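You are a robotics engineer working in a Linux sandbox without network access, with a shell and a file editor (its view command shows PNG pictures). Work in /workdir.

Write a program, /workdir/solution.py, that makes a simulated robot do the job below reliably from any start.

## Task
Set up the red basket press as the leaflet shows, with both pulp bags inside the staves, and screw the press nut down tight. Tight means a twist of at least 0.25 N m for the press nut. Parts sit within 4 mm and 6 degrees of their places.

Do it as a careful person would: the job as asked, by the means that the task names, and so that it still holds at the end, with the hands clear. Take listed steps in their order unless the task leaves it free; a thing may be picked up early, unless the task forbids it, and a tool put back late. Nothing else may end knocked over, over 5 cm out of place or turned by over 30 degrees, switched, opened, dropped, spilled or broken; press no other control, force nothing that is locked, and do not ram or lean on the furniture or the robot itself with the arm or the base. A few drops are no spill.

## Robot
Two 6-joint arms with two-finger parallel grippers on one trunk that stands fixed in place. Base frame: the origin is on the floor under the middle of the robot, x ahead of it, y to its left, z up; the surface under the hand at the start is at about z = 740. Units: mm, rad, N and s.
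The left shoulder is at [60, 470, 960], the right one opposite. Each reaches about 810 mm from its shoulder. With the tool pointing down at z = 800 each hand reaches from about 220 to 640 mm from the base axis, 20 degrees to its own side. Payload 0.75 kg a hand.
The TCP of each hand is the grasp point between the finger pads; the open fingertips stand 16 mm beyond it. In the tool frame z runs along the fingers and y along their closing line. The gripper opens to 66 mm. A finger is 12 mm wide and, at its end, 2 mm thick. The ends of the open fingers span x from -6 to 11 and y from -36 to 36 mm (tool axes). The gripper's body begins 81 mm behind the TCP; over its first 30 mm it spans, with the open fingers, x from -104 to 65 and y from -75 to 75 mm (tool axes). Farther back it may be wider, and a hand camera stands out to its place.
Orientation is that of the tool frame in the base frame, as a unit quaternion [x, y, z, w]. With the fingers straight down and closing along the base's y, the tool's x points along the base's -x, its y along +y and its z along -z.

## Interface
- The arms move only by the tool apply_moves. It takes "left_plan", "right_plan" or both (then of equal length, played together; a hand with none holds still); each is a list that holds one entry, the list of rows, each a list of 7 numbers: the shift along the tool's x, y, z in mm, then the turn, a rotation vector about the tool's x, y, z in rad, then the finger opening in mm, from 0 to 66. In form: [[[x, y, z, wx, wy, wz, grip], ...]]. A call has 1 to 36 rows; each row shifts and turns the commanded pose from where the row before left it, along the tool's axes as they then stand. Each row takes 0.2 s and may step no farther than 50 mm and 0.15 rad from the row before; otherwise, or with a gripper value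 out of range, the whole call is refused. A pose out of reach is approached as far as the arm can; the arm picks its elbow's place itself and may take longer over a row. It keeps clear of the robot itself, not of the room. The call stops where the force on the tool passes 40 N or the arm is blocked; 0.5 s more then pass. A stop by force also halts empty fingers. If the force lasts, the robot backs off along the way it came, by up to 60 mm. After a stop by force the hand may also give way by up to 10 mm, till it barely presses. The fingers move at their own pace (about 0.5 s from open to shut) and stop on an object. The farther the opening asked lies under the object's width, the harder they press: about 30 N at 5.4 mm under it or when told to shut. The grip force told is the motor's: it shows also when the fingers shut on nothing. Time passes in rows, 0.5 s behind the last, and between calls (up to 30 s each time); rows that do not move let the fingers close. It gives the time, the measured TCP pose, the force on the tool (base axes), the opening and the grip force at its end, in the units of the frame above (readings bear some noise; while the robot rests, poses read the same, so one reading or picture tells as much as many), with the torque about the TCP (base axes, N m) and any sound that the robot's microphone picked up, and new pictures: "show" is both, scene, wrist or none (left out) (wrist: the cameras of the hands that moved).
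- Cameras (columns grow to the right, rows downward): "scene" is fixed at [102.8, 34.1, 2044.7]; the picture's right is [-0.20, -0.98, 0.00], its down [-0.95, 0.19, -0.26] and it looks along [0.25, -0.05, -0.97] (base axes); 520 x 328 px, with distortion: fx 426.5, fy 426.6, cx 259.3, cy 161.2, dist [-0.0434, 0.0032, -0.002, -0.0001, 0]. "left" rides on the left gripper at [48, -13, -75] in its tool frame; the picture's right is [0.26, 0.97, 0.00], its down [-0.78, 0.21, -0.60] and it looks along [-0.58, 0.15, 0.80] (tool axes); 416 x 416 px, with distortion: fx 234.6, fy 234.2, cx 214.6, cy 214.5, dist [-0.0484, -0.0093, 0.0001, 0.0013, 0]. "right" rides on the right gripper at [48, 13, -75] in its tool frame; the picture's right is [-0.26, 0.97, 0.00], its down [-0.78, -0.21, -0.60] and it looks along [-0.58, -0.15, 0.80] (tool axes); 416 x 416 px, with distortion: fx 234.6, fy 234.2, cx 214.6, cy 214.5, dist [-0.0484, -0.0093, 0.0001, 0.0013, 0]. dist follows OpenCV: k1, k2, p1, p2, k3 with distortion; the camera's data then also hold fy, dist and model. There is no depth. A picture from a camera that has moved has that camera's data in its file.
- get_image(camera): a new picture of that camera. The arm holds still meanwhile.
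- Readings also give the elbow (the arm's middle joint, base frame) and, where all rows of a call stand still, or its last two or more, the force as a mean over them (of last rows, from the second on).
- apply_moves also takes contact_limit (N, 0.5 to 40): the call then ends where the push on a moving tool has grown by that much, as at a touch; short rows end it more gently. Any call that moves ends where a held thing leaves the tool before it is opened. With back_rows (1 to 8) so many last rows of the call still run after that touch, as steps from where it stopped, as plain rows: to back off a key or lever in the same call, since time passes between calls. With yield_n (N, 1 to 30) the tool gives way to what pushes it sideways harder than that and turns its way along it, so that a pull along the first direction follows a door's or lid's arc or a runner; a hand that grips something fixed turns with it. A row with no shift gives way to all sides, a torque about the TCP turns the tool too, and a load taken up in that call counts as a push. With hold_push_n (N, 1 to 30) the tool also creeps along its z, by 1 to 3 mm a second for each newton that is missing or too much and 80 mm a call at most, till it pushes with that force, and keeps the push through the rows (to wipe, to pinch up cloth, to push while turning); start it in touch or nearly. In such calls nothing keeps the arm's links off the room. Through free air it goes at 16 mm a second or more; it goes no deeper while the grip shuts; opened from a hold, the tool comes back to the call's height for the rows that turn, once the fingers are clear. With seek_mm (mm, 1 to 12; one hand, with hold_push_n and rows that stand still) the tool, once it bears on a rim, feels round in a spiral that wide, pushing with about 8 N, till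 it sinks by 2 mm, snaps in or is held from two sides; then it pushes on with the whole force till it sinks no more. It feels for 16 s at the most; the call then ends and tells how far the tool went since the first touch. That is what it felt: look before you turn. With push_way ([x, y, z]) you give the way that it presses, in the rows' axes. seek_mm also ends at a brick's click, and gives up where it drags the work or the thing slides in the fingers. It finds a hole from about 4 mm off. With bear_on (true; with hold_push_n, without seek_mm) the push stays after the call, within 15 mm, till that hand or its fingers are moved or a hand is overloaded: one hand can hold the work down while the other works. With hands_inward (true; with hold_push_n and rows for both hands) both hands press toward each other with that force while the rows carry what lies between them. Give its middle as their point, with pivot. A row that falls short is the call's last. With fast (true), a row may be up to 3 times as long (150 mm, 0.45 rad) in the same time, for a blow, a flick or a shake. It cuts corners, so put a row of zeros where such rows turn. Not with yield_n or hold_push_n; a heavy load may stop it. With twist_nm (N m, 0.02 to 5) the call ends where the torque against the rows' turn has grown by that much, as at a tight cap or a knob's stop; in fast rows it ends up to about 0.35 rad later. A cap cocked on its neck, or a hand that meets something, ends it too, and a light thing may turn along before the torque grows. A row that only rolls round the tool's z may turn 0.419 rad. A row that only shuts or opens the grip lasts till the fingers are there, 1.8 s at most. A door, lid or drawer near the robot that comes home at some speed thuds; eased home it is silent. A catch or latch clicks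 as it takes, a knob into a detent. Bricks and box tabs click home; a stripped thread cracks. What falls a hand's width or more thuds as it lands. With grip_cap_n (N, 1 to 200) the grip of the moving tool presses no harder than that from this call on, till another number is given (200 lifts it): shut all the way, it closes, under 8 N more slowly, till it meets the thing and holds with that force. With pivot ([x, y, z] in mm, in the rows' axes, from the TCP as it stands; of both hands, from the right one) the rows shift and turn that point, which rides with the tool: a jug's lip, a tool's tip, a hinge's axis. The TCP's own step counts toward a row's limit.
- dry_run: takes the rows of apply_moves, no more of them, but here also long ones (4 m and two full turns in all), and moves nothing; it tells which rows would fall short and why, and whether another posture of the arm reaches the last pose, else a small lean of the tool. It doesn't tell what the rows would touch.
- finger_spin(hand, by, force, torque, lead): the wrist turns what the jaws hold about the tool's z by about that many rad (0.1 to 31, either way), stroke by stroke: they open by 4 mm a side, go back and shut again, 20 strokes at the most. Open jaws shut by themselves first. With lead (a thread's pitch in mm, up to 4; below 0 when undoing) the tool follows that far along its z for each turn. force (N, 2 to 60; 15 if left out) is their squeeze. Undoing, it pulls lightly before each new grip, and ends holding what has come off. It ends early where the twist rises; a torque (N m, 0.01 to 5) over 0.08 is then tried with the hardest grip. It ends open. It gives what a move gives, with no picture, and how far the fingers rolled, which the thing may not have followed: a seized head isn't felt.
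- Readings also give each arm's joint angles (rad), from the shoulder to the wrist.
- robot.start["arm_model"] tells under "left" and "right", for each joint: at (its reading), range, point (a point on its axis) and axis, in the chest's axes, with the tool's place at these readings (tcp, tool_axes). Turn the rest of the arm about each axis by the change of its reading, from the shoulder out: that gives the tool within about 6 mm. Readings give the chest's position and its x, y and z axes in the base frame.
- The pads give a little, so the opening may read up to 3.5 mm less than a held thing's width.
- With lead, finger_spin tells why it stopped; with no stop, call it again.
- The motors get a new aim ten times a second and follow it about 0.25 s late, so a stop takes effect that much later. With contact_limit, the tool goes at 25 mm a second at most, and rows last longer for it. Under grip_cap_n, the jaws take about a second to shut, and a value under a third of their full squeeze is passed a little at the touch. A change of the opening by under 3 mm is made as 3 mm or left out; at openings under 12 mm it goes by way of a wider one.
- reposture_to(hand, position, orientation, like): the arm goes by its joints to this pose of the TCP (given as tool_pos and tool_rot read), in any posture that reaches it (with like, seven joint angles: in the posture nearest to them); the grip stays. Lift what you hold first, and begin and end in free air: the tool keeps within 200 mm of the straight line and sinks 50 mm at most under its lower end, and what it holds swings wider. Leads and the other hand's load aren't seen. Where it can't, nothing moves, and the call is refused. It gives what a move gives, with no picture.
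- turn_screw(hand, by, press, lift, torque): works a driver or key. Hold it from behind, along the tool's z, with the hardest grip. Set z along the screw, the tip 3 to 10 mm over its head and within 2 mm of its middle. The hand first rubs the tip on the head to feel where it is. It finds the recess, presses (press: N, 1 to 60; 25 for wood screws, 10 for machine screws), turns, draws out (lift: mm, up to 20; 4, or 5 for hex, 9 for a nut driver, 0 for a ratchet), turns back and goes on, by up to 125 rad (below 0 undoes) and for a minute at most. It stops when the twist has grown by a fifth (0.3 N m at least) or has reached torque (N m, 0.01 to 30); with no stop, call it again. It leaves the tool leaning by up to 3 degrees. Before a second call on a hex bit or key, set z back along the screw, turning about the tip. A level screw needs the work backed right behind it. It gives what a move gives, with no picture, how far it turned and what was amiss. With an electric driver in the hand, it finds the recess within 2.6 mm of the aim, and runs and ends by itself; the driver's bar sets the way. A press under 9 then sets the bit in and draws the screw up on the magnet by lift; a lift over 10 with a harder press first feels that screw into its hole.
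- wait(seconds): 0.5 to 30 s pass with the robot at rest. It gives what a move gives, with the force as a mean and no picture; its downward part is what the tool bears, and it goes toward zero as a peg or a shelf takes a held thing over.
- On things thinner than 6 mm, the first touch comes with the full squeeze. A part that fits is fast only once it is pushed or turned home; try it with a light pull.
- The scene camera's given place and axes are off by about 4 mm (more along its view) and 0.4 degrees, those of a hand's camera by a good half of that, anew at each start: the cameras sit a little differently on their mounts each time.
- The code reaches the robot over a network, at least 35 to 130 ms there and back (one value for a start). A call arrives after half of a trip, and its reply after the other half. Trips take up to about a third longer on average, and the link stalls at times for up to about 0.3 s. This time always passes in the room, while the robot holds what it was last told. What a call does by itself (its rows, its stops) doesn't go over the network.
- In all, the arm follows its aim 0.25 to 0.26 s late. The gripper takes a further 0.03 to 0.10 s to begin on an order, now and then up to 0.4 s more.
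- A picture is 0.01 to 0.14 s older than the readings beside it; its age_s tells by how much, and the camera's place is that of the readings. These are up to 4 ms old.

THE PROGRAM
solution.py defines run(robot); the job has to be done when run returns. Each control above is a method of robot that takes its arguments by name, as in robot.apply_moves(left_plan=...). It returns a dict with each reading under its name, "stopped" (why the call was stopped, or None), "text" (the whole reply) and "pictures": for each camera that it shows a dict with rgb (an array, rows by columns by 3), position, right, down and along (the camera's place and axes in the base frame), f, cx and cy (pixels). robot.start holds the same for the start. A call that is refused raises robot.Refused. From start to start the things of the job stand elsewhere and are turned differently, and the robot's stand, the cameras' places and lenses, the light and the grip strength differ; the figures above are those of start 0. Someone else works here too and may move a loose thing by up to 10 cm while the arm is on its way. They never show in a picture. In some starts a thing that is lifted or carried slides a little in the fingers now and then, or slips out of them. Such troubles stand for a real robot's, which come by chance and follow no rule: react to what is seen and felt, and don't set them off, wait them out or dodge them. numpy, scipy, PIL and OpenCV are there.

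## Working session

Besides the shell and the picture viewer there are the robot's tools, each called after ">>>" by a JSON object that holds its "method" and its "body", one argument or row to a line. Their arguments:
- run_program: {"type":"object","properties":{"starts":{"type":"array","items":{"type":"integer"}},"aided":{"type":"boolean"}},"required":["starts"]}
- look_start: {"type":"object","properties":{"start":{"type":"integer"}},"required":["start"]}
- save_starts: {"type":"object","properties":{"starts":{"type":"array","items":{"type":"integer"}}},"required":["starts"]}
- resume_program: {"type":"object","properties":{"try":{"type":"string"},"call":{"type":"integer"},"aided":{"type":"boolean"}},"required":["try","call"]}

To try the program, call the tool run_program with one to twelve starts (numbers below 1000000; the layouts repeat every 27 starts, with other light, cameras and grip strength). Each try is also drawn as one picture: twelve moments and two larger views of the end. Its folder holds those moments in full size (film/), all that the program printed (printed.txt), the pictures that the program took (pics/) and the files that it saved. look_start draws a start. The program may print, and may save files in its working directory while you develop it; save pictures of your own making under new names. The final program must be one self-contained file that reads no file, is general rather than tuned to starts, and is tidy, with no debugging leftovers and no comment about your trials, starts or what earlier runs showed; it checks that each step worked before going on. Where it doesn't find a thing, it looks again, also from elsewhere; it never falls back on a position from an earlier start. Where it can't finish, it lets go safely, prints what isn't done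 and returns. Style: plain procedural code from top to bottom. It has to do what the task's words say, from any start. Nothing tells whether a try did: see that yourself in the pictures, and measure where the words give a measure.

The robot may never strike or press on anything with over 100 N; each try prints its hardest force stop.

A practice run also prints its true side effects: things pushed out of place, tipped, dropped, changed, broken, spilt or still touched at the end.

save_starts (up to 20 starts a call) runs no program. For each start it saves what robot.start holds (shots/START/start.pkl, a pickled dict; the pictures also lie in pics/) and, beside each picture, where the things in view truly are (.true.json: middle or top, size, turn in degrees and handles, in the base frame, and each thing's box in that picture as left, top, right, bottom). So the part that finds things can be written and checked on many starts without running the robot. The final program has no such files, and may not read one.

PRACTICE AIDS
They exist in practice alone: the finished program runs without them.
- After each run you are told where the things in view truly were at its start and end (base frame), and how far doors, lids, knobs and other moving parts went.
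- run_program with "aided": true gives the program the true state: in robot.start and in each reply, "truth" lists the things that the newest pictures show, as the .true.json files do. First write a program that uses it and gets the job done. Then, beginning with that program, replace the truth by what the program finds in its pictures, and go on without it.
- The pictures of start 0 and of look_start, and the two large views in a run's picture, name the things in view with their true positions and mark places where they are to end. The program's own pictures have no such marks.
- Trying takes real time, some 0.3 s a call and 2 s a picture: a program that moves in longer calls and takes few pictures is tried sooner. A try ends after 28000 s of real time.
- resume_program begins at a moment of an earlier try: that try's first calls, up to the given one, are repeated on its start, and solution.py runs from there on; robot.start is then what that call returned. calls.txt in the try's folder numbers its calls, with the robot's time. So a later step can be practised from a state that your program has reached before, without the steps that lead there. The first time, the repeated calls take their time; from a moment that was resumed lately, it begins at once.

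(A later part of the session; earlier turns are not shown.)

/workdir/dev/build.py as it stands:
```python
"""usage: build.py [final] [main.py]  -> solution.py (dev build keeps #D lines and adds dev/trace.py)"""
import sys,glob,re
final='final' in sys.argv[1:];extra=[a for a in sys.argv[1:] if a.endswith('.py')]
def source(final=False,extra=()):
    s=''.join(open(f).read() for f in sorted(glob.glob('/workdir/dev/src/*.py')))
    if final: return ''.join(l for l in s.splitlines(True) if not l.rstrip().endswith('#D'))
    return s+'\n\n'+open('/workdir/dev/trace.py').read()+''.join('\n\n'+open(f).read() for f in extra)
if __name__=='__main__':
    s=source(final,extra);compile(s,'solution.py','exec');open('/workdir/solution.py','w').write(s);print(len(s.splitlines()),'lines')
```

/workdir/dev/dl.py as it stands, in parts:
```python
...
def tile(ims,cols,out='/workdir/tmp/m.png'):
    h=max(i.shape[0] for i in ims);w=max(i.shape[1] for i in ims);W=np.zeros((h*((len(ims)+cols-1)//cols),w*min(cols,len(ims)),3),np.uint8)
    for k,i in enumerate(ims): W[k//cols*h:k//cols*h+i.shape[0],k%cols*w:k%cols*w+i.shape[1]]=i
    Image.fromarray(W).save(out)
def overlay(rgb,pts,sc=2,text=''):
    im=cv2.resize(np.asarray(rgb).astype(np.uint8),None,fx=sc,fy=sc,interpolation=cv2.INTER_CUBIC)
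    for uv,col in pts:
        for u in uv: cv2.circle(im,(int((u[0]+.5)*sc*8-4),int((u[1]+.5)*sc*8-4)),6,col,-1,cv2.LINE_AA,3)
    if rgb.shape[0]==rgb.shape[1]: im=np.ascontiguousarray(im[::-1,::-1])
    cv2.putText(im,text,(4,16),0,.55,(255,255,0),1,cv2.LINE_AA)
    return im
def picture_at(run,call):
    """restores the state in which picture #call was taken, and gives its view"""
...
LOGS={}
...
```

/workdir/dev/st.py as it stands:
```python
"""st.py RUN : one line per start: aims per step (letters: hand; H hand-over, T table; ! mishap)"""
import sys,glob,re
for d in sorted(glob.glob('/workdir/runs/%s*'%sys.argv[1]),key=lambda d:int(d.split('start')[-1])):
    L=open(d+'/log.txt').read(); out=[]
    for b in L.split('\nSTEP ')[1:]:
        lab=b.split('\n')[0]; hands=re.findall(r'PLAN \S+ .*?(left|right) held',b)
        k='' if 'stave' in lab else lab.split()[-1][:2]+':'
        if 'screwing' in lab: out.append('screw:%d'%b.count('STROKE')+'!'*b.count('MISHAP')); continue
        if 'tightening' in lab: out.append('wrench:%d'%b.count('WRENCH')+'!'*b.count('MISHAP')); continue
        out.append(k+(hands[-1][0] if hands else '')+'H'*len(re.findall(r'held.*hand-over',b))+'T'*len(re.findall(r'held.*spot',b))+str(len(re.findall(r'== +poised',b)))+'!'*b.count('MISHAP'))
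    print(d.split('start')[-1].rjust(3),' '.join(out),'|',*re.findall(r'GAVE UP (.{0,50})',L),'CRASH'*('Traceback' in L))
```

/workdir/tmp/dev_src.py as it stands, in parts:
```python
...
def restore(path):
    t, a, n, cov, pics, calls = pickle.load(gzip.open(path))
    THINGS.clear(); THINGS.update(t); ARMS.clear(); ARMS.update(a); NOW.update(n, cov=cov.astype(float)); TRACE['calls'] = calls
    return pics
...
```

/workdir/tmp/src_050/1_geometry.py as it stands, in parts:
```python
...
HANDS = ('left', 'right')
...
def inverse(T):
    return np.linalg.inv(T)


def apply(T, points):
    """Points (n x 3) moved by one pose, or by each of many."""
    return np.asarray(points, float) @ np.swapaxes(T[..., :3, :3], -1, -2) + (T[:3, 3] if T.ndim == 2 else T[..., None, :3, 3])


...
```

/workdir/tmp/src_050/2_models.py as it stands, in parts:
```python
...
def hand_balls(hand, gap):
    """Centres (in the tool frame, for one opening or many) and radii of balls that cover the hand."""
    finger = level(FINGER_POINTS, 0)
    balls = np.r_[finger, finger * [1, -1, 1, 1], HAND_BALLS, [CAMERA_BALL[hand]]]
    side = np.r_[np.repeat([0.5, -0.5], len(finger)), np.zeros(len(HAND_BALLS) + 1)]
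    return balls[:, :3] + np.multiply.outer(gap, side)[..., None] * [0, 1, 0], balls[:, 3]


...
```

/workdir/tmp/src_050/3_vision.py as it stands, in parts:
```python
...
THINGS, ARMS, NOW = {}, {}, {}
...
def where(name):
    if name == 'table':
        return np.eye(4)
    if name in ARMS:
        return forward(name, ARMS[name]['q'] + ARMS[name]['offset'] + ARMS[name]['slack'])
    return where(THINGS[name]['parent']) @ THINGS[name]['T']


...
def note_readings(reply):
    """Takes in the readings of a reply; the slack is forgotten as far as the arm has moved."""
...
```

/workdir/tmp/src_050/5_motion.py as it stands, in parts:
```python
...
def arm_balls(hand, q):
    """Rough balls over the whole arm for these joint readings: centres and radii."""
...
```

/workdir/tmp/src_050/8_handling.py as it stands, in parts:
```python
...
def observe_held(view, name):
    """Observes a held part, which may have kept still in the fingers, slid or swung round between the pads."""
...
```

```bash
cd /workdir && export OMP_NUM_THREADS=1 OPENBLAS_NUM_THREADS=1; [ -d tmp/src_050 ] || cp -r dev/src tmp/src_050; python dev/st.py 050 | cut -c1-330; echo; grep -H "MISHAP" runs/050_*/log.txt | cut -c6-200; n=$(grep -n "STEP stave 8 of" runs/050_start283/log.txt | cut -d: -f1); sed -n "$n,$((n+150))p" runs/050_start283/log.txt | grep -v "^   fit .* base \|settle\|CHECKP\|None\|travel" | cut -c1-190 | head -110
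```

```text
280 ba:r1 ba:l1 rH1 rH1 l1 l1 l1 rH1 rH1 rH1 rH1 l1 l1 l1 ho:r1 pl:r1 bl:r1 wa:r1 screw:25 | 
282 ba:r1 ba:r1 l1 rH1 rH1 r1 r1 l1 l1 l1 l1 r1 r1 l1 ho:r1 pl:r1 bl:r1 wa:r1 screw:26 | 
283 ba:l1 ba:rT1! rH1 l1 l1 l1 rH2 rH1 rH1 lH0!!!!!!! | the fingers did not shut on the stave 7 
284 ba:r1 ba:r1! rHHHTT1!!!! l1 r1 r1 rH1 rH1 rH1 rH1 r1 r1 r1 r1 ho:r1 pl:r1 bl:r1 wa:r1 screw:25 | 
285 ba:l1 ba:r1 rH1 l1 rH1 l2 l1 l1 l1 l1 l1 l1 l1 l1 ho:r1 pl:r1 bl:r1 wa:r1 screw:26 | 
287 ba:l1 ba:r1 rH1 rH1 rH1 l1 l3 l1 l1 l1 l1 l1 l1 l1 ho:r1 pl:r1 bl:r1 wa:r1 screw:27 | 
288 ba:r1 ba:l1 l1 rH1 l1 l1 l1 l2 rH1! l1 l1 l1 l1 l1 ho:r1 pl:r1 bl:r2 wa:r1 screw:25 | 
289 ba:l1 ba:l1 l1 rH1 l1 l1 l1 l1 l1 l1 l1 l1 l1 l1 ho:r1 pl:l1 bl:r1 wa:r1 screw:26 | 
290 ba:r1 ba:r1 l1 rH1 rH1 l1 l1 rH1 rH1 r1 r1 r1 rT1 rT1 ho:r1 pl:r1 bl:r1 wa:r1 screw:26 | 
292 ba:r1 ba:r1 rH1 rH1 l1 l1 l1 rH1 rH1 rH1 l1 rH1 l1 l1 ho:r1 pl:r1 bl:r1 wa:r1 screw:26 | 
293 ba:l1 ba:r1 rH1 rH1 rH1 l1 l1 l1 l2 l1 l1 l1 l1 l1 ho:r1! pl:r1 bl:r1 wa:r1 screw:27 | 
294 ba:l1 ba:l1 rH1 l1 rH1 l1 l1 l1 l1 l1 l1 l1 lT1 lT1 ho:r1 pl:r1 bl:r1 wa:r1 screw:25 | 

050_start283/log.txt:MISHAP #76 the bag 1 is not where it was
050_start283/log.txt:MISHAP #387 the left arm was stopped (stopped in row 10 (left hand): the held thing left the tool; the commanded pose is now the measured one)
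050_start283/log.txt:MISHAP #404 the stave 7 is not where it was
050_start283/log.txt:MISHAP #414 the stave 7 is not where it was
050_start283/log.txt:MISHAP #420 the stave 7 is not where it was
050_start283/log.txt:MISHAP #425 the stave 7 is not where it was
050_start283/log.txt:MISHAP #434 the stave 7 is not where it was
050_start283/log.txt:MISHAP #446 the fingers did not shut on the stave 7
050_start284/log.txt:MISHAP #54 the bag 1 is not where it was
050_start284/log.txt:MISHAP #103 the fingers did not get round the stave 11
050_start284/log.txt:MISHAP #106 the left arm has no clear way
050_start284/log.txt:MISHAP #114 the right arm was stopped (out of reach)
050_start284/log.txt:MISHAP #121 the left arm was stopped (out of reach)
050_start288/log.txt:MISHAP #274 the left arm was stopped (stopped in row 23 (left hand): the held thing left the tool; the commanded pose is now the measured one)
050_start293/log.txt:MISHAP #445 the hoop is not where it was
STEP stave 8 of 12
PLAN #377 stave 7 left pick cost 4.8 t75 z55 w9 -> hand-over t45 z95 w9
   move#378 right 21 lag [ 39.5  -0.   -0.3 -41.1   8.   42.8] at [ 297.8 -504.6 1088.9] F [ 1.4 -0.5  1. ] gap 16.8  
   move#379 left 2 lag [-10.2   7.1 -15.9  -3.4   1.7  -3.8] at [ 295.8  503.7 1085.7] F [0.8 0.8 0.9] gap 23.8  
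   move#380 left 21 lag [-12.5   0.  -23.5 -12.4   8.2  -3.5] at [536.3 236.5 878.1] F [-2.2  0.6  1.7] gap 23.8  
  picture #381 ['left']
   fit left rack n=70 sh=0.08 m=0.38 s=0.8 [ 0.32 -0.15 -0.04  0.02 -0.04  0.02] sw -0.07 NO
   fit left stave 7 n=33 sh=0.07 m=0.80 s=20.1 [ 1.93  0.45  0.2  -0.01  0.05  0.45] sw -0.52 
   move#382 left 7 lag [ 4.2 -0.9 -3.3 -6.   1.   4.5] at [537.8 231.  876.2] F [-2.9 -0.5  0.6] gap 23.8  
   move#383 left 7 lag [ 4.6  0.5 -8.5 -3.1 -1.5 -4.2] at [536.2 230.8 882.9] F [-3.   0.4  0.7] gap 23.8  
   move#384 left 12 lag [ 4.3 -0.4 -8.5  0.8  2.2 -1.4] at [538.5 231.1 809.2] F [-3.1  1.   1.2] gap 23.8  
   move#385 left 2 lag [ 4.8 -4.2 -3.8 -1.7 -3.3 -0.8] at [537.9 230.8 808.7] F [-3.4  0.9  2.7] gap 8.9 {'grip_cap_n': 200} 
  shut left stave 7 8.9 9.880999456880865 [-0.45 -0.93 -0.01  0.01  0.    0.01] 32.9
   move#386 left 14 lag [  2.4 -27.1   4.5   5.4   5.3 -13.5] at [536.8 231.4 881.7] F [ 3.7 -0.4 -1.7] gap 8.9  
PLAN #386 stave 7 left held cost 4.0 t75 z55 w8 -> hand-over t45 z95 w9
   text: left joints allow a turn about the tool's z of: [1.047, -4.887] | heard: thud | stopped in row 10 (left hand): the held thing left the tool; the commanded pose is now the measured o
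   move#387 left 10 lag [0. 0. 0. 0. 0. 0.] at [434.6  91.1 993.2] F [-1.8  1.4 -1.5] gap 0.0  STOP stopped in row 10 (left hand): the held thing left the tool; the commanded pose is now the
MISHAP #387 the left arm was stopped (stopped in row 10 (left hand): the held thing left the tool; the commanded pose is now the measured one)
   move#388 left 2 lag [ 0.  -1.6  2.9 -0.3 -2.7  2.9] at [434.6  91.1 993.3] F [-0.6 -0.5  0. ] gap 0.0  
   move#389 left 2 lag [ 0.  -1.4  3.  -0.3 -2.7  3.1] at [434.6  91.1 993.4] F [-1.2  0.7  0.4] gap 13.9  
   move#390 left 23 lag [-23.3   5.   -6.   28.1   1.5 -32.9] at [ 296.7  500.4 1088.3] F [1.1 0.3 1.6] gap 13.9  
  picture #391 ['scene']
   fit scene rack n=164 sh=0.36 m=0.72 s=0.5 [-0.21 -0.08  0.37 -0.01 -0.   -0.  ] sw -0.14 
   move#392 left 13 lag [ -9.8  -2.5  -5.8 -17.9 -10.   12.2] at [292.  159.4 980.1] F [-0.2  1.2  0.2] gap 13.9  
  picture #393 ['left']
   fit left rack n=343 sh=0.38 m=0.72 s=8.6 [-1.87  0.25 -1.15 -0.17  0.14  0.27] sw -0.05 
  find stave 7 0.04 (array([306.,  53., 740.]), 140)
  find stave 7 0.01 (array([290.,  30., 740.]), 5)
  find stave 7 0.1 (array([299., -71., 745.]), 136)
  find stave 7 0.12 (array([300.,  39., 745.]), 177)
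  find stave 7 0.12 (array([312., 173., 750.]), -1)
  find stave 7 0.09 (array([312., 233., 750.]), 0)
   move#394 left 13 lag [ -1.3   4.  -32.9  12.4  13.2  -1.3] at [ 297.1  497.3 1085.3] F [-0.2 -0.3 -0.3] gap 13.9  
  picture #395 ['scene']
   fit scene rack n=163 sh=0.36 m=0.73 s=0.5 [-0.17 -0.06  0.3  -0.01 -0.01 -0.  ] sw -0.15 
   move#396 right 7 lag [ 5.7  5.   5.1  6.5  0.  -9.7] at [ 314.3 -419.3 1028.8] F [ 0.5 -1.2  1. ] gap 16.8  
  picture #397 ['right']
  find stave 7 0.06 (array([ 232., -467.,  740.]), 0)
  find stave 7 0.03 (array([ 287., -410.,  740.]), 77)
  find stave 7 0.15 (array([ 475., -550.,  745.]), 0)
  find stave 7 0.12 (array([ 296., -458.,  745.]), 172)
  find stave 7 0.11 (array([ 478., -433.,  750.]), 0)
  find stave 7 0.08 (array([ 313., -406.,  750.]), -91)
   move#398 right 10 lag [ -3.2   1.8 -11.5  -3.2  -4.   14. ] at [ 549.5 -486.9  998.7] F [-3.4  0.7 -1.1] gap 16.8  
  picture #399 ['right']
  find stave 7 0.02 (array([ 766., -452.,  740.]), 10)
  find stave 7 0.02 (array([ 803., -565.,  740.]), 123)
  find stave 7 0.23 (array([ 532., -555.,  745.]), -163)
   move#400 right 8 lag [  2.9  -3.7   0.8  -2.2  -2.6 -14.6] at [ 544.1 -491.3  854. ] F [-3.2 -0.2  0.6] gap 16.8  
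  picture #401 ['right']
   fit right stave 7 n=250 sh=0.91 m=0.66 s=14.9 [ -1.02 -17.81 -26.41   0.18   0.05  -0.03] sw 0.79 
PLAN #401 stave 7 right pick cost 11.6 t90 z25 w20 -> hand-over t45 z104 w9
   move#402 right 2 lag [ 2.3 -5.8  5.4 -2.  -4.8 -1.7] at [ 544.6 -490.9  853.5] F [-2.1 -0.3 -0.1] gap 34.8  
   move#403 right 12 lag [-8.9 -4.7 17.3 -6.5 -4.4 -0.4] at [ 550.2 -547.3  777. ] F [1.2 0.8 0.2] gap 34.8  
  picture #404 ['right']
   fit right stave 7 n=249 sh=0.66 m=0.39 s=0.2 [ 0.03  0.12 -0.33  0.01 -0.01  0.01] sw -0.07 NO
MISHAP #404 the stave 7 is not where it was
   move#405 right 3 lag [ -1.9 -31.8   4.2  -2.4  -9.3   3.6] at [ 549.2 -548.   781.1] F [-0.6  0.2 -2. ] gap 34.8  
   move#406 right 4 lag [ 10.9 -10.  -12.6  -5.6  14.1  15.8] at [ 544.5 -556.1  817.4] F [ 2.7 -1.1 -0.9] gap 34.8  
  picture #407 ['right']
   fit right stave 7 n=296 sh=0.98 m=0.80 s=25.3 [  0.25 -10.18  -1.19  -0.23  -0.11   7.53] sw -1.22 
PLAN #407 stave 7 right pick cost 14.6 t-90 z55 w20 -> hand-over t45 z104 w9
   move#408 right 2 lag [  2.6  -6.7 -10.3  -2.6   0.3   4.2] at [ 543.6 -555.5  818.5] F [ 3.2 -0.4 -0.7] gap 34.8  
   move#409 right 27 lag [  2.5  19.7 -20.1   0.4   6.2  -0.4] at [ 560.1 -530.7  784. ] F [-0.3 -0.3 -0.1] gap 34.8  
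  picture #410 ['right']
   fit right stave 7 n=276 sh=0.64 m=0.62 s=24.4 [-4.26  2.54  2.98  0.07  0.29 -0.14] sw -0.61 
   move#411 right 7 lag [  0.2   5.4  14.6  -2.7 -10.5  -6.4] at [ 558.3 -528.6  776.3] F [0.3 0.4 1.2] gap 34.8  
   move#412 right 7 lag [-0.4  5.9 -0.1 -1.1 -9.1 -0.2] at [ 554.6 -529.8  775.4] F [-2.   0.4  0.8] gap 34.8  
   move#413 right 7 lag [ 1.6  5.5 12.9  0.5 -7.9 -0.6] at [ 562.2 -532.   780.6] F [-0.4 -0.1  1.2] gap 34.8  
  picture #414 ['right']
   fit right stave 7 n=278 sh=0.64 m=0.47 s=18.3 [ 0.89 -1.34 -0.09 -0.04  0.12  0.02] sw 0.49 NO
MISHAP #414 the stave 7 is not where it was
   move#415 right 3 lag [  2.2 -17.7  -3.1   0.8  -1.8  -4.9] at [ 562.5 -532.3  789.8] F [ 0.9 -0.3 -1.7] gap 34.8  
   move#416 right 4 lag [ -8.9 -10.8  -0.7   5.    1.  -16. ] at [ 559.1 -521.4  838.2] F [ 4.6  0.6 -1.3] gap 34.8  
  picture #417 ['right']
   fit right stave 7 n=253 sh=1.00 m=0.70 s=22.1 [-11.76   1.87   1.04  -0.18  -5.72  -7.06] sw -0.46 
PLAN #417 stave 7 right pick cost 11.4 t90 z25 w20 -> hand-over t45 z104 w9
   move#418 right 2 lag [-2.7 -8.2 -1.7  0.8  0.4 -3.6] at [ 558.8 -521.5  839. ] F [ 4.1 -0.5 -2.2] gap 34.8  
   move#419 right 28 lag [-4.4 12.6  2.3 -0.8 -3.5  3.3] at [ 554.7 -548.5  807.2] F [-1.   0.3  1.2] gap 34.8  
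  picture #420 ['right']
   fit right rack n=16 sh=0.03 m=0.70 s=0.1 [-0.81 -0.1  -0.06 -0.01  0.02  0.05] sw -0.03 NO
   fit right stave 7 n=352 sh=0.97 m=0.38 s=28.3 [-5.14 -5.46 -1.88 -0.54  2.35  2.03] sw -0.21 NO
MISHAP #420 the stave 7 is not where it was
   move#421 right 4 lag [  9.4 -12.    4.3  -7.6  -0.1  11.1] at [ 539.7 -531.8  840. ] F [ 3.7 -0.6 -0.6] gap 34.8  
  picture #422 ['right']
   fit right rack n=50 sh=0.11 m=0.70 s=0.5 [-0.92  0.01  0.22  0.01  0.04  0.05] sw -0.01 
   fit right stave 7 n=281 sh=0.92 m=0.78 s=20.3 [ 3.   -3.98 -4.89  0.53  6.91  5.64] sw -1.01 
PLAN #422 stave 7 right pick cost 11.4 t90 z25 w20 -> hand-over t45 z104 w9
   move#423 right 2 lag [ 2.3 -9.6  0.7 -2.6  1.1  5.3] at [ 539.1 -531.4  840. ] F [ 2.7 -0.4 -1.3] gap 34.8  
   move#424 right 4 lag [ 0.8 10.7 -5.1  2.3 -1.8 -1.4] at [ 562.5 -553.   794.4] F [-3.3  0.2 -0.1] gap 34.8  
  picture #425 ['right']
   fit right stave 7 n=236 sh=0.65 m=0.50 s=5.4 [-2.44  0.61 -0.74 -0.18  0.2   0.67] sw -0.41 NO
MISHAP #425 the stave 7 is not where it was
   move#426 right 6 lag [ -9.2 -11.1   2.5   6.1   1.   -6.1] at [ 552.7 -539.3  826.6] F [ 2.5  0.3 -0.9] gap 34.8  
  picture #427 ['right']
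   fit right rack n=15 sh=0.03 m=0.73 s=0.0 [-0.18 -0.02  0.01 -0.    0.01  0.01] sw 0.00 NO
   fit right stave 7 n=168 sh=0.54 m=0.61 s=5.6 [-4.66 -4.4  -1.55  0.24  3.85 -2.04] sw -0.20 
PLAN #427 stave 7 right pick cost 11.4 t90 z25 w20 -> hand-over t45 z104 w9
   move#428 right 2 lag [-2.2 -9.2  2.2  1.6 -2.5 -3.4] at [ 551.7 -539.8  827.2] F [ 1.3 -0.4 -1. ] gap 34.8  
   move#429 right 6 lag [  8.3  15.5 -12.7  -4.    3.8   5.2] at [ 565.4 -556.   798.3] F [-3.5  1.2  1. ] gap 34.8  
  picture #430 ['right']
   fit right stave 7 n=270 sh=0.78 m=0.64 s=12.0 [ 2.1   1.21  0.07 -0.05 -1.31 -3.17] sw -0.65 
   move#431 right 7 lag [-0.3 13.   9.4 -3.2 -7.4  5.3] at [ 563.9 -552.3  788.9] F [ 0.1 -0.1  0.8] gap 34.8  
   move#432 right 7 lag [ 4.  17.4  0.6 -1.4  1.1  3.5] at [ 563.5 -556.7  788.8] F [-0.2 -0.6  1.1] gap 34.8  
   move#433 right 7 lag [ 2.7 16.6  2.5  0.3 -2.7  5.3] at [ 564.  -554.7  788.9] F [ 1.2 -1.4  1.5] gap 34.8  
```

```bash
cd /workdir && export OMP_NUM_THREADS=1 OPENBLAS_NUM_THREADS=1 && python dev/ov.py 050_start283 -s 1 391 393 401 2>&1 | tail -3; n=$(grep -n "MISHAP #103" runs/050_start284/log.txt | cut -d: -f1); sed -n "$((n-32)),$((n+62))p" runs/050_start284/log.txt | grep -v "^   fit .* \(base\|rack\) \|CHECKP\|None" | cut -c1-200
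```

```text
  travel left 1 [-0.27  0.83  1.53 -1.82  1.21  2.41]
   move#89 left 26 lag [-16.9  -3.7 -22.3  -6.3   3.5  -2.6] at [548.8 157.9 875.3] F [-2.7  1.3  1.4] gap 23.8  
  picture #90 ['left']
   fit left stave 11 n=58 sh=0.11 m=0.81 s=0.2 [ 0.08  0.06 -0.05 -0.01  0.05  0.04] sw -0.05 
   move#91 left 7 lag [  6.7   0.5 -13.1  -0.7   8.7  -5.4] at [546.  149.3 873. ] F [-2.2  0.9  2.3] gap 23.8  
   settle left 0 [1.9  0.74 8.82]
   move#92 left 7 lag [  8.   -0.3 -12.8  -1.2   7.6   1.1] at [547.2 149.4 881.5] F [-2.4  1.8  1.5] gap 23.8  
   settle left 1 [0.65 0.69 0.25]
   move#93 left 12 lag [ 8.6 -5.7  0.4 -4.6 11.7  4.6] at [550.  149.2 808.2] F [-1.8  0.6  1.5] gap 23.8  
   move#94 left 7 lag [ 7.7 -5.5 -1.6 -6.2  6.6  5.9] at [546.8 150.5 808.9] F [-2.6  1.5  1.1] gap 23.8  
   settle left 0 [ 1.05 -0.37 -0.18]
   move#95 left 2 lag [ 8.4 -8.4 -0.6  2.6  5.1 -0.9] at [547.6 150.3 808.8] F [-3.   0.4  1.7] gap 8.9 {'grip_cap_n': 200} 
  shut left stave 11 8.9 9.922027380836003 [ 0.13  0.98  0.54 -0.    0.    0.  ] 25.8
   move#96 left 14 lag [  3.7 -35.   11.7  -1.8   3.3  -8.2] at [546.6 150.6 876.9] F [ 2.9 -0.6 -1.3] gap 8.9  
PLAN #96 stave 11 left held cost 5.2 t85 z55 w8 -> hand-over t15 z95 w20
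  travel left 2 [-0.78  0.47  1.37 -0.75  1.59  1.96]
   move#97 left 18 lag [ -2.8  -2.3 -20.5  -9.1  14.9  -6.5] at [275.   68.6 980.9] F [-0.3  1.2 -1.4] gap 8.9  
   move#98 right 2 lag [  5.7   9.1 -11.5   2.    0.6   1.3] at [ 296.3 -493.5 1089.8] F [ 1.6  0.1 -0.1] gap 41.8  
  travel right 1 [ 1.37  0.13  1.63 -0.46  0.73 -0.63]
   move#99 right 22 lag [  8.1  -7.5 -18.7  24.7 -10.  -19.3] at [ 229.7   20.7 1036.6] F [-0.2 -1.2 -0.6] gap 41.8  
  picture #100 ['right']
   fit right stave 11 n=83 sh=0.42 m=0.70 s=1.7 [-0.6  -1.54 -0.87  0.38  0.1  -0.04] sw 0.12 
   fit right stave 11 n=83 sh=0.42 m=0.70 s=0.8 [-0.39 -1.62 -1.31  0.39  0.15 -0.07] sw 0.17 
   move#101 right 6 lag [  2.8  14.1  -2.5  18.4  -5.8 -20.7] at [ 253.    53.8 1015.8] F [ -2.5 -12.5   9.4] gap 42.0  
   move#102 right 7 lag [10.3  8.1 17.8  7.1  5.7 11.7] at [ 268.7   69.1 1008. ] F [ 1.8 -2.2 11.7] gap 43.2  
   settle right 0 [-5.14 -1.77 -2.89]
   move#103 right 7 lag [15.1  8.8 24.   5.3  6.2 15.4] at [ 266.5   67.8 1008.2] F [ 3.1 -1.3 12.9] gap 43.4  
   settle right 1 [-2.87 -0.4  -3.04]
MISHAP #103 the fingers did not get round the stave 11
   move#104 left 2 lag [  5.8  -0.6  -6.5 -22.7  -1.3   1.3] at [273.3  69.5 980. ] F [ -0.9   0.7 -10.6] gap 9.1  
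   move#105 right 12 lag [ -0.7 -30.6  -3.8 -13.5   6.9  10.5] at [ 234.1   27.9 1041.3] F [0.6 2.6 1.2] gap 41.8  
   move#106 left 20 lag [  4.5  20.1  -6.2 -12.4   2.    0.9] at [ 272.5   67.2 1116.2] F [-3.5  3.6 -2.8] gap 8.9  
PLAN #106 stave 11 left held cost 5.5 t85 z56 w8 -> hand-over t15 z95 w20
MISHAP #106 the left arm has no clear way
   move#107 left 2 lag [ 3.8 12.  -6.6 -2.1  1.4 -3.6] at [ 272.5   67.  1116.5] F [-2.5  2.6 -2.1] gap 8.9  
   move#108 left 8 lag [ 3.9  8.4 -0.1  0.6 -4.7 -3.7] at [ 272.2   67.1 1157. ] F [-3.   4.7 -2.5] gap 8.9  
PLAN #108 stave 11 left held cost 5.5 t85 z56 w8 -> hand-over t15 z95 w20
  travel left 2 [-0.92  0.59  1.15 -0.09  0.66  0.13]
   move#109 left 22 lag [ 1.2  9.2  8.7  7.4 -5.  -9.5] at [440.4 -52.1 978.8] F [ 1.1 -0.7  1.2] gap 8.9  
   move#110 right 2 lag [ 0.8 -5.7  3.5  2.4  1.4 -3.8] at [ 232.4   26.7 1041.6] F [-0.2  2.  -0.3] gap 41.8  
  travel right 3 [ 0.48  0.5   1.1   0.7   1.4  -0.1 ]
   move#111 right 29 lag [  3.7   9.3  -4.7 -20.   -1.2   1.2] at [ 470.1 -114.8 1041.5] F [-0.6  0.7  1.2] gap 41.8  
  picture #112 ['right']
   fit right stave 11 n=85 sh=0.49 m=0.38 s=1.2 [-0.5   1.29 -0.98  0.66 -0.08 -0.02] sw 0.10 NO
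   fit right stave 11 n=67 sh=0.45 m=0.52 s=15.9 [  0.05 -33.22  -7.66 -27.75  -0.12  -0.  ] sw -0.19 
   fit right stave 11 n=80 sh=0.46 m=0.39 s=0.7 [-0.03  1.37 -1.44  0.67 -0.18  0.01] sw 0.08 NO
   fit right stave 11 n=89 sh=0.47 m=0.38 s=1.4 [-0.53  3.99 -1.59  2.64  0.02 -0.06] sw -0.10 NO
   fit right stave 11 n=76 sh=0.47 m=0.69 s=18.5 [  0.49 -17.22  -2.09 -16.85  -0.21   0.08] sw -0.20 
   fit right stave 11 n=87 sh=0.43 m=0.36 s=6.9 [ 0.31  9.14 -3.45  0.12 -0.1   0.07] sw -0.02 NO
   fit right stave 11 n=72 sh=0.44 m=0.83 s=4.9 [ 0.32 -6.75 -4.16 -6.92 -0.14  0.02] sw -0.26 
   fit right stave 11 n=107 sh=0.46 m=0.34 s=0.3 [-0.22 -0.34 -1.69 -0.01 -0.06 -0.05] sw -0.15 NO
   fit right stave 11 n=74 sh=0.45 m=0.82 s=2.7 [ 0.26  3.95 -4.22  3.31 -0.12 -0.02] sw -0.28 
   fit right stave 11 n=78 sh=0.32 m=0.37 s=11.4 [  0.27   5.27 -10.36  -1.4    0.02  -0.01] sw -0.26 NO
   fit right stave 11 n=72 sh=0.43 m=0.83 s=12.6 [ 0.28 14.74 -2.51 13.54 -0.04 -0.02] sw -0.27 
   fit right stave 11 n=84 sh=0.31 m=0.35 s=12.9 [  0.23   1.29 -11.73  -4.06  -0.08   0.06] sw -0.25 NO
   fit right stave 11 n=122 sh=0.55 m=0.38 s=12.7 [ 0.31 14.83 -2.8  13.91 -0.11 -0.05] sw -0.06 NO
   move#113 right 17 lag [101.4  23.    0.1   0.3   6.    5.4] at [ 488.7  -98.2 1018.4] F [  3.2 -14.5   7.1] gap 41.8  
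   move#114 right 8 lag [0. 0. 0. 0. 0. 0.] at [ 489.2  -98.3 1018.1] F [  2.7 -16.1   5.9] gap 41.8  
MISHAP #114 the right arm was stopped (out of reach)
   move#115 left 2 lag [-23.1  -2.1  -7.3  -1.6  -9.6   6.4] at [450.5 -38.9 963.3] F [-4.4 14.4 -6.5] gap 8.9  
   move#116 right 10 lag [-33.  -46.6 -30.    9.    8.4  -1. ] at [ 475.1 -102.9 1038.8] F [ 6.7 -8.  -4.7] gap 41.8  
   move#117 left 20 lag [  5.8 -12.6 -30.2 -11.2 -17.9   2. ] at [ 438.2  -48.8 1071.5] F [ -6.8  10.8 -14.6] gap 8.9  
PLAN #117 stave 11 left held cost 14.6 t57 z60 w8 -> spot [ 315. -207.]
   move#118 right 16 lag [-21.6  -1.   -5.8 -57.2  11.   58.4] at [ 302.6 -478.  1089.8] F [1.3 0.4 1.4] gap 43.9  
  travel left 1 [-1.13  1.02  0.95 -1.    0.38  1.21]
   move#119 left 12 lag [ -1.4  -7.3 127.2 -85.2 -26.1  80.6] at [ 320.8 -221.6  873.5] F [ 0.6 -0.2  0.9] gap 8.9  
  picture #120 ['left']
   fit left stave 11 n=195 sh=0.31 m=0.40 s=2.5 [-0.24 -1.08 -1.23 -1.14  0.32 -0.19] sw 0.41 NO
   fit left stave 11 n=186 sh=0.38 m=0.63 s=9.1 [  0.66 -24.6   -3.19 -23.    -0.14  -0.13] sw -0.09 
   fit left stave 11 n=171 sh=0.34 m=0.66 s=30.5 [  0.27 -22.03  -2.98 -21.91   0.06  -0.01] sw -0.17 NO
   fit left stave 11 n=214 sh=0.35 m=0.37 s=2.5 [-0.49 -3.38  2.02  0.73  0.12  0.16] sw -0.11 NO
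   fit left stave 11 n=172 sh=0.34 m=0.78 s=11.7 [  0.79 -13.3   -2.26 -12.33  -0.04  -0.14] sw 0.06 
   move#121 left 10 lag [0. 0. 0. 0. 0. 0.] at [ 304.9 -193.2  810.8] F [-0.8  2.4  2.8] gap 8.9  
MISHAP #121 the left arm was stopped (out of reach)
   move#122 left 2 lag [-0.7  0.5 -1.6  3.6  1.7 -3.8] at [ 304.9 -193.3  810.8] F [-1.   2.6  3.3] gap 8.9  
PLAN #122 stave 11 left held cost 11.0 t35 z63 w8 -> spot [324. -80.]
  travel left 2 [-1.31  0.95  0.89  0.63  1.18 -1.45]
   move#123 left 17 lag [-11.8 -26.7  -6.1   9.    4.8  -9.8] at [328.2 -74.5 832.9] F [ 0.7 -0.7 -0.8] gap 8.9  
  picture #124 ['left']
   fit left stave 11 n=166 sh=0.33 m=0.71 s=6.9 [ 0.38 -1.42  0.68 -0.83 -0.2  -0.22] sw 0.03 
```

View /workdir/tmp/m.png

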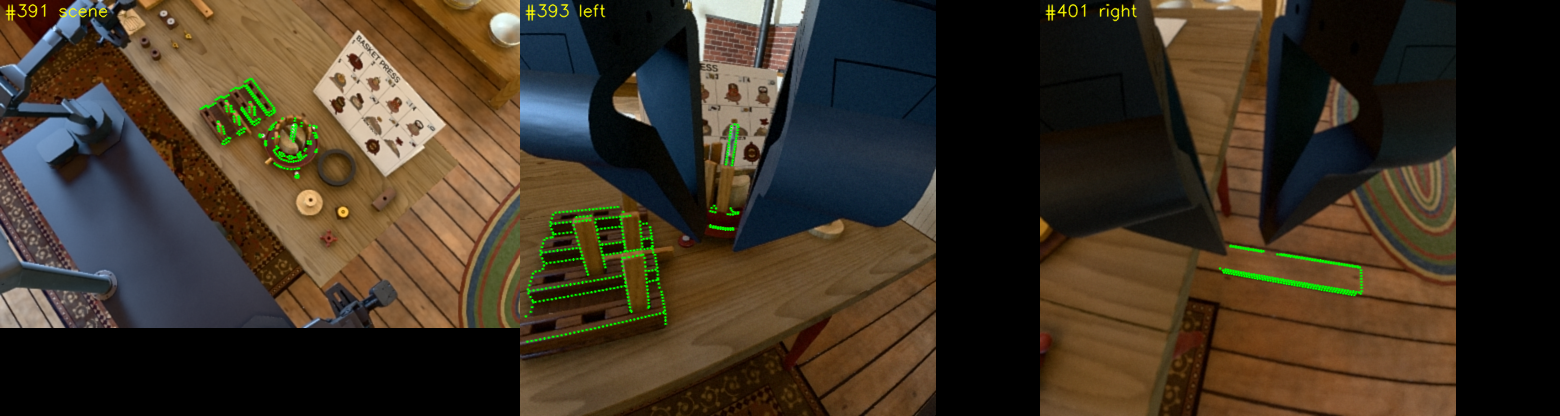

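```bash
cd /workdir && export OMP_NUM_THREADS=1 OPENBLAS_NUM_THREADS=1 && cat > tmp/t8.py <<'EOF'
exec(open('dev/dl.py').read())
v=picture_at('050_start284',100); a=overlay(v['rgb'],[],1.5,'100')
v=picture_at('050_start284',112); b=overlay(v['rgb'],[],1.5,'112')
restore('/workdir/runs/050_start284/ck/mishap0103.gz')
def gaps():
    (A,ra),(B,rb)=hand_balls('left',ARMS['left']['gap']),hand_balls('right',ARMS['right']['gap'])
    D=cdist(apply(where('left'),A),apply(where('right'),B))-ra[:,None]-rb
    for k in np.argsort(D.ravel())[:4]:
        i,j=np.unravel_index(k,D.shape); print(D[i,j].round(1),A[i],ra[i],B[j],rb[j])
    (A,ra),(B,rb)=arm_balls('left',ARMS['left']['q']),arm_balls('right',ARMS['right']['q'])
    D=cdist(A,B)-ra[:,None]-rb
    for k in np.argsort(D.ravel())[:4]:
        i,j=np.unravel_index(k,D.shape); print('arm',D[i,j].round(1),i,j,A[i],ra[i],B[j],rb[j])
    print(inverse(where('stave 11'))@where('left'));print(inverse(where('stave 11'))@where('right'))
gaps(); tile([a,b],2)
EOF
python tmp/t8.py; ls runs/050_start284/film | head -20; sed -n '99,104p' runs/050_start284/calls.txt; grep -h "^PLAN.*pick.*hand-over" runs/04[568]_*/log.txt runs/050*/log.txt | sed 's/.*cost [0-9.]* //' | awk '{print $1,$3,"->",$NF}' | sort | uniq -c | sort -rn | head -20
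```

```text
1.9 [-22.5   -9.55 -39.  ] 0.0 [ -4.21 -22.84   2.29] 0.0
1.9 [-22.5   -9.55 -39.  ] 0.0 [ -4.21 -22.84   2.29] 0.0
2.4 [-14.05  -9.55 -39.  ] 0.0 [ -1.36 -25.18   9.14] 0.0
2.6 [-14.05   9.55 -39.  ] 0.0 [ 14.86 -22.84   2.29] 0.0
arm -4.2 31 33 [304.78  67.76 998.34] 20.0 [ 289.28   76.52 1017.03] 10.0
arm -3.5 35 33 [288.36  96.47 999.56] 20.0 [ 289.28   76.52 1017.03] 10.0
arm -2.3 32 33 [ 322.8    72.67 1016.87] 26.0 [ 289.28   76.52 1017.03] 10.0
arm -1.6 36 33 [ 302.41  108.32 1018.39] 26.0 [ 289.28   76.52 1017.03] 10.0
[[ 0.   -1.   -0.    0.03]
 [-0.09 -0.    1.   -5.55]
 [-1.   -0.   -0.09 61.43]
 [ 0.    0.    0.    1.  ]]
[[ -0.96  -0.02   0.28   3.05]
 [ -0.02   1.    -0.02 -18.63]
 [ -0.28  -0.02  -0.96  87.04]
 [  0.     0.     0.     1.  ]]
00_0s.png
01_51s.png
02_111s.png
03_193s.png
04_338s.png
05_469s.png
06_772s.png
07_1005s.png
08_1239s.png
09_1527s.png
10_1786s.png
11_2121s.png
99 272.5 s apply_moves
100 272.6 s get_image
101 274.6 s apply_moves
102 276.6 s apply_moves
103 278.6 s apply_moves
104 279.6 s apply_moves
     77 t80 w9 -> w9
     69 t75 w9 -> w9
     28 t65 w9 -> w9
      7 t85 w9 -> w9
      6 t70 w9 -> w9
      5 t90 w20 -> w9
      5 t85 w9 -> w20
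      3 t80 w9 -> w20
      3 t60 w9 -> w9
      2 t-90 w20 -> w9
```

View /workdir/tmp/m.png

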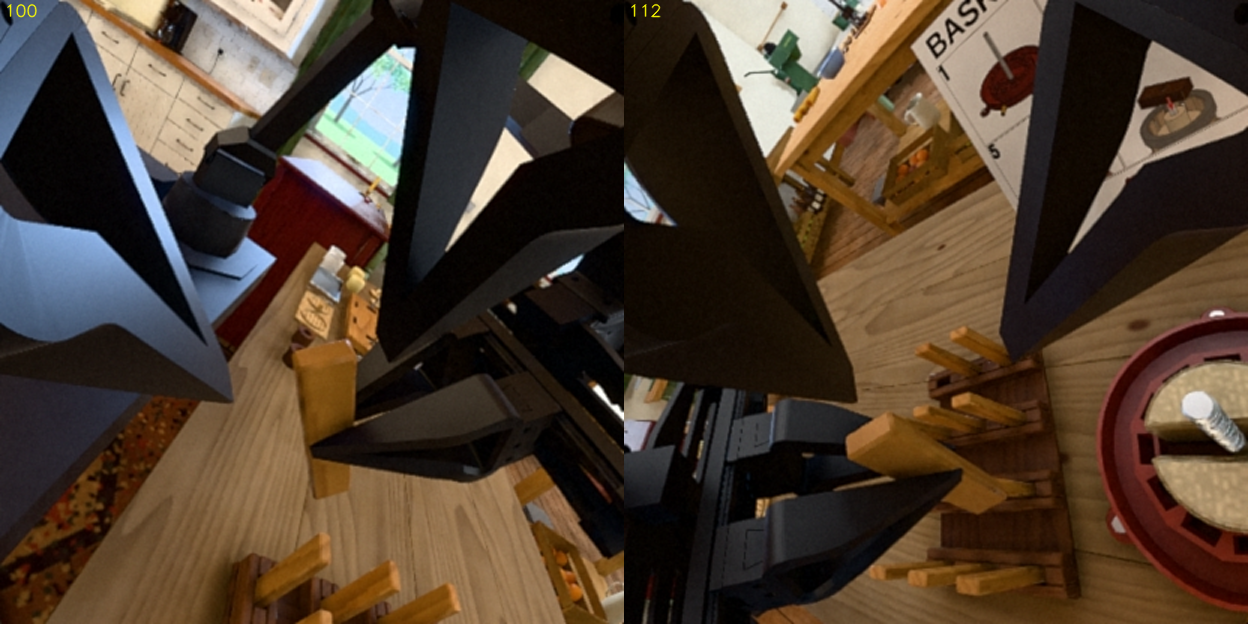

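```bash
cd /workdir && export OMP_NUM_THREADS=1 OPENBLAS_NUM_THREADS=1 && cat > tmp/t8.py <<'EOF'
exec(open('dev/dl.py').read())
v=picture_at('050_start284',100); observe_held(v,'stave 11')
calls={c:(n,k,r) for c,n,k,r in LOGS['/workdir/runs/050_start284'][0]}
def gaps():
    (A,ra),(B,rb)=hand_balls('left',ARMS['left']['gap']),hand_balls('right',ARMS['right']['gap'])
    D=cdist(apply(where('left'),A),apply(where('right'),B))-ra[:,None]-rb
    for k in np.argsort(D.ravel())[:2]:
        i,j=np.unravel_index(k,D.shape); print('  ',D[i,j].round(1),A[i],ra[i],B[j],rb[j])
    for h in HANDS:
        r=NOW['reply']; print('  ',h,where(h)[:3,3],'in stave',(inverse(where('stave 11'))@where(h))[:3,3],np.array(r[h+'_ft_force']),np.array(r[h+'_torque']),ARMS[h]['q'], r[h+'_finger_gap'])
for c in (100,101,102,103,104,105):
    note_readings(calls[c][2]); print(c); gaps()
print(np.array(calls[101][1]['right_plan'][0]))
print(calls[101][2]['text'][-400:])
EOF
python tmp/t8.py
```

```text
Traceback (most recent call last):
  File "/workdir/tmp/t8.py", line 12, in <module>
    note_readings(calls[c][2]); print(c); gaps()
    ~~~~~~~~~~~~~^^^^^^^^^^^^^
  File "/workdir/tmp/dev_src.py", line 473, in note_readings
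    q = solve_joints(hand, pose(Rotation.from_quat(reply[hand + '_tool_rot']).as_matrix(), reply[hand + '_tool_pos']))
                                                   ~~~~~^^^^^^^^^^^^^^^^^^^^
KeyError: 'left_tool_rot'
```

```bash
cd /workdir && export OMP_NUM_THREADS=1 OPENBLAS_NUM_THREADS=1 && sed -i 's/for c in (100,101/for c in (99,101/' tmp/t8.py && python tmp/t8.py
```

```text
99
   48.0 [-17.83  24.12 -28.67] 0.0 [ 12.  -20.9  16. ] 0.0
   48.1 [-20.94  27.01 -35.56] 0.0 [ 12.  -20.9  16. ] 0.0
   left [275.3   68.21 982.93] in stave [ 0.03 -5.55 61.42] [ 0.5  0.4 -1. ] [-0.06 -0.03  0.  ] [-0.78  0.46  1.38 -0.74  1.58  1.96] 8.9
   right [ 229.05   21.22 1036.5 ] in stave [-15.99   8.92 143.58] [-0.2 -1.2 -0.6] [ 0.04  0.   -0.01] [ 1.37  0.15  1.64 -0.49  0.74 -0.61] 41.8
101
   27.2 [-14.72   8.23 -21.78] 0.0 [ 12. -21.  16.] 0.0
   27.3 [-17.83   8.9  -28.67] 0.0 [ 12. -21.  16.] 0.0
   left [291.86  82.46 977.8 ] in stave [ 0.03 -5.55 61.42] [ 3.2 10.4 -9.4] [-0.31 -0.11 -0.14] [-0.75  0.46  1.37 -0.7   1.59  1.96] 9.8
   right [ 253.02   53.82 1015.82] in stave [ -2.63   4.85 121.9 ] [ -2.5 -12.5   9.4] [ 0.21 -0.18 -0.23] [ 1.33  0.27  1.54 -0.48  0.66 -0.63] 42.0
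102
   2.0 [-22.5   -9.55 -39.  ] 0.0 [ -4.21 -22.74   2.29] 0.0
   2.0 [-22.5   -9.55 -39.  ] 0.0 [ -4.21 -22.74   2.29] 0.0
   left [275.63  71.12 979.8 ] in stave [ 0.03 -5.55 61.42] [ -0.8   2.2 -10.7] [-0.16  0.15  0.01] [-0.79  0.46  1.38 -0.72  1.58  1.96] 9.1
   right [ 268.74   69.14 1008.01] in stave [  2.6  -18.72  87.24] [ 1.8 -2.2 11.7] [ 0.08 -0.26 -0.14] [ 1.3   0.32  1.52 -0.48  0.58 -0.68] 43.2
103
   1.9 [-22.5   -9.55 -39.  ] 0.0 [ -4.21 -22.84   2.29] 0.0
   1.9 [-22.5   -9.55 -39.  ] 0.0 [ -4.21 -22.84   2.29] 0.0
   left [273.44  69.42 980.21] in stave [ 0.03 -5.55 61.42] [ -0.8   1.1 -11.3] [-0.15  0.25  0.06] [-0.79  0.46  1.38 -0.72  1.58  1.95] 9.1
   right [ 266.54   67.81 1008.23] in stave [  3.03 -18.63  87.02] [ 3.1 -1.3 12.9] [ 0.09 -0.31 -0.12] [ 1.3   0.32  1.52 -0.46  0.59 -0.68] 43.4
104
   2.0 [-22.5   -9.55 -39.  ] 0.0 [ -4.21 -22.84   2.29] 0.0
   2.0 [-22.5   -9.55 -39.  ] 0.0 [ -4.21 -22.84   2.29] 0.0
   left [273.34  69.51 980.01] in stave [ 0.03 -5.55 61.42] [ -0.9   0.7 -10.6] [-0.14  0.22  0.12] [-0.79  0.46  1.38 -0.72  1.58  1.95] 9.1
   right [ 266.44   67.8  1008.03] in stave [  2.96 -18.55  87.07] [ 3.  -0.3 12.2] [ 0.16 -0.34 -0.15] [ 1.3   0.32  1.52 -0.47  0.59 -0.68] 43.4
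105
   38.5 [-22.5   17.05 -39.  ] 0.0 [ 12.  -20.9  16. ] 0.0
   38.7 [-20.94  19.85 -35.56] 0.0 [ 12.  -20.9  16. ] 0.0
   left [272.56  65.92 983.72] in stave [ 0.03 -5.55 61.42] [ 0.4 -0.7 -1.1] [0.03 0.01 0.05] [-0.79  0.46  1.37 -0.74  1.58  1.95] 8.9
   right [ 234.14   27.88 1041.34] in stave [-11.89  -2.46 139.47] [0.6 2.6 1.2] [ 0.04  0.04 -0.02] [ 1.34  0.15  1.63 -0.44  0.68 -0.69] 41.8
[[ 1.44  2.32 19.9  -0.01  0.01  0.   42.93]
 [-2.34 -1.85 11.11  0.   -0.01  0.   42.93]
 [-2.25 -1.83 11.13  0.   -0.01  0.   42.93]
 [-1.11 -0.9   5.6   0.   -0.    0.   42.93]
 [-0.63 -0.55  3.33  0.   -0.    0.   42.93]
 [-0.4  -0.36  2.22  0.   -0.    0.   42.93]]
 0.08, -0.365]
right_ft_force: [-2.5, -12.5, 9.4]
right_torque: [0.21, -0.18, -0.23]
right_finger_gap: 42.0
right_grasp_force: 0.7
right_joint angles: [1.326, 0.274, 0.0, 1.543, -0.483, 0.665, -0.627]
right_elbow: [93.7, -335.9, 1233.1]
right joints allow a turn about the tool's z of: [3.665, -2.443]
chest position: [-0.0, 0.1, 960.1]
chest axes: [[1.0, 0.0, 0.0], [0.0, 1.0, 0.0], [0.0, 0.0, 1.0]]
```

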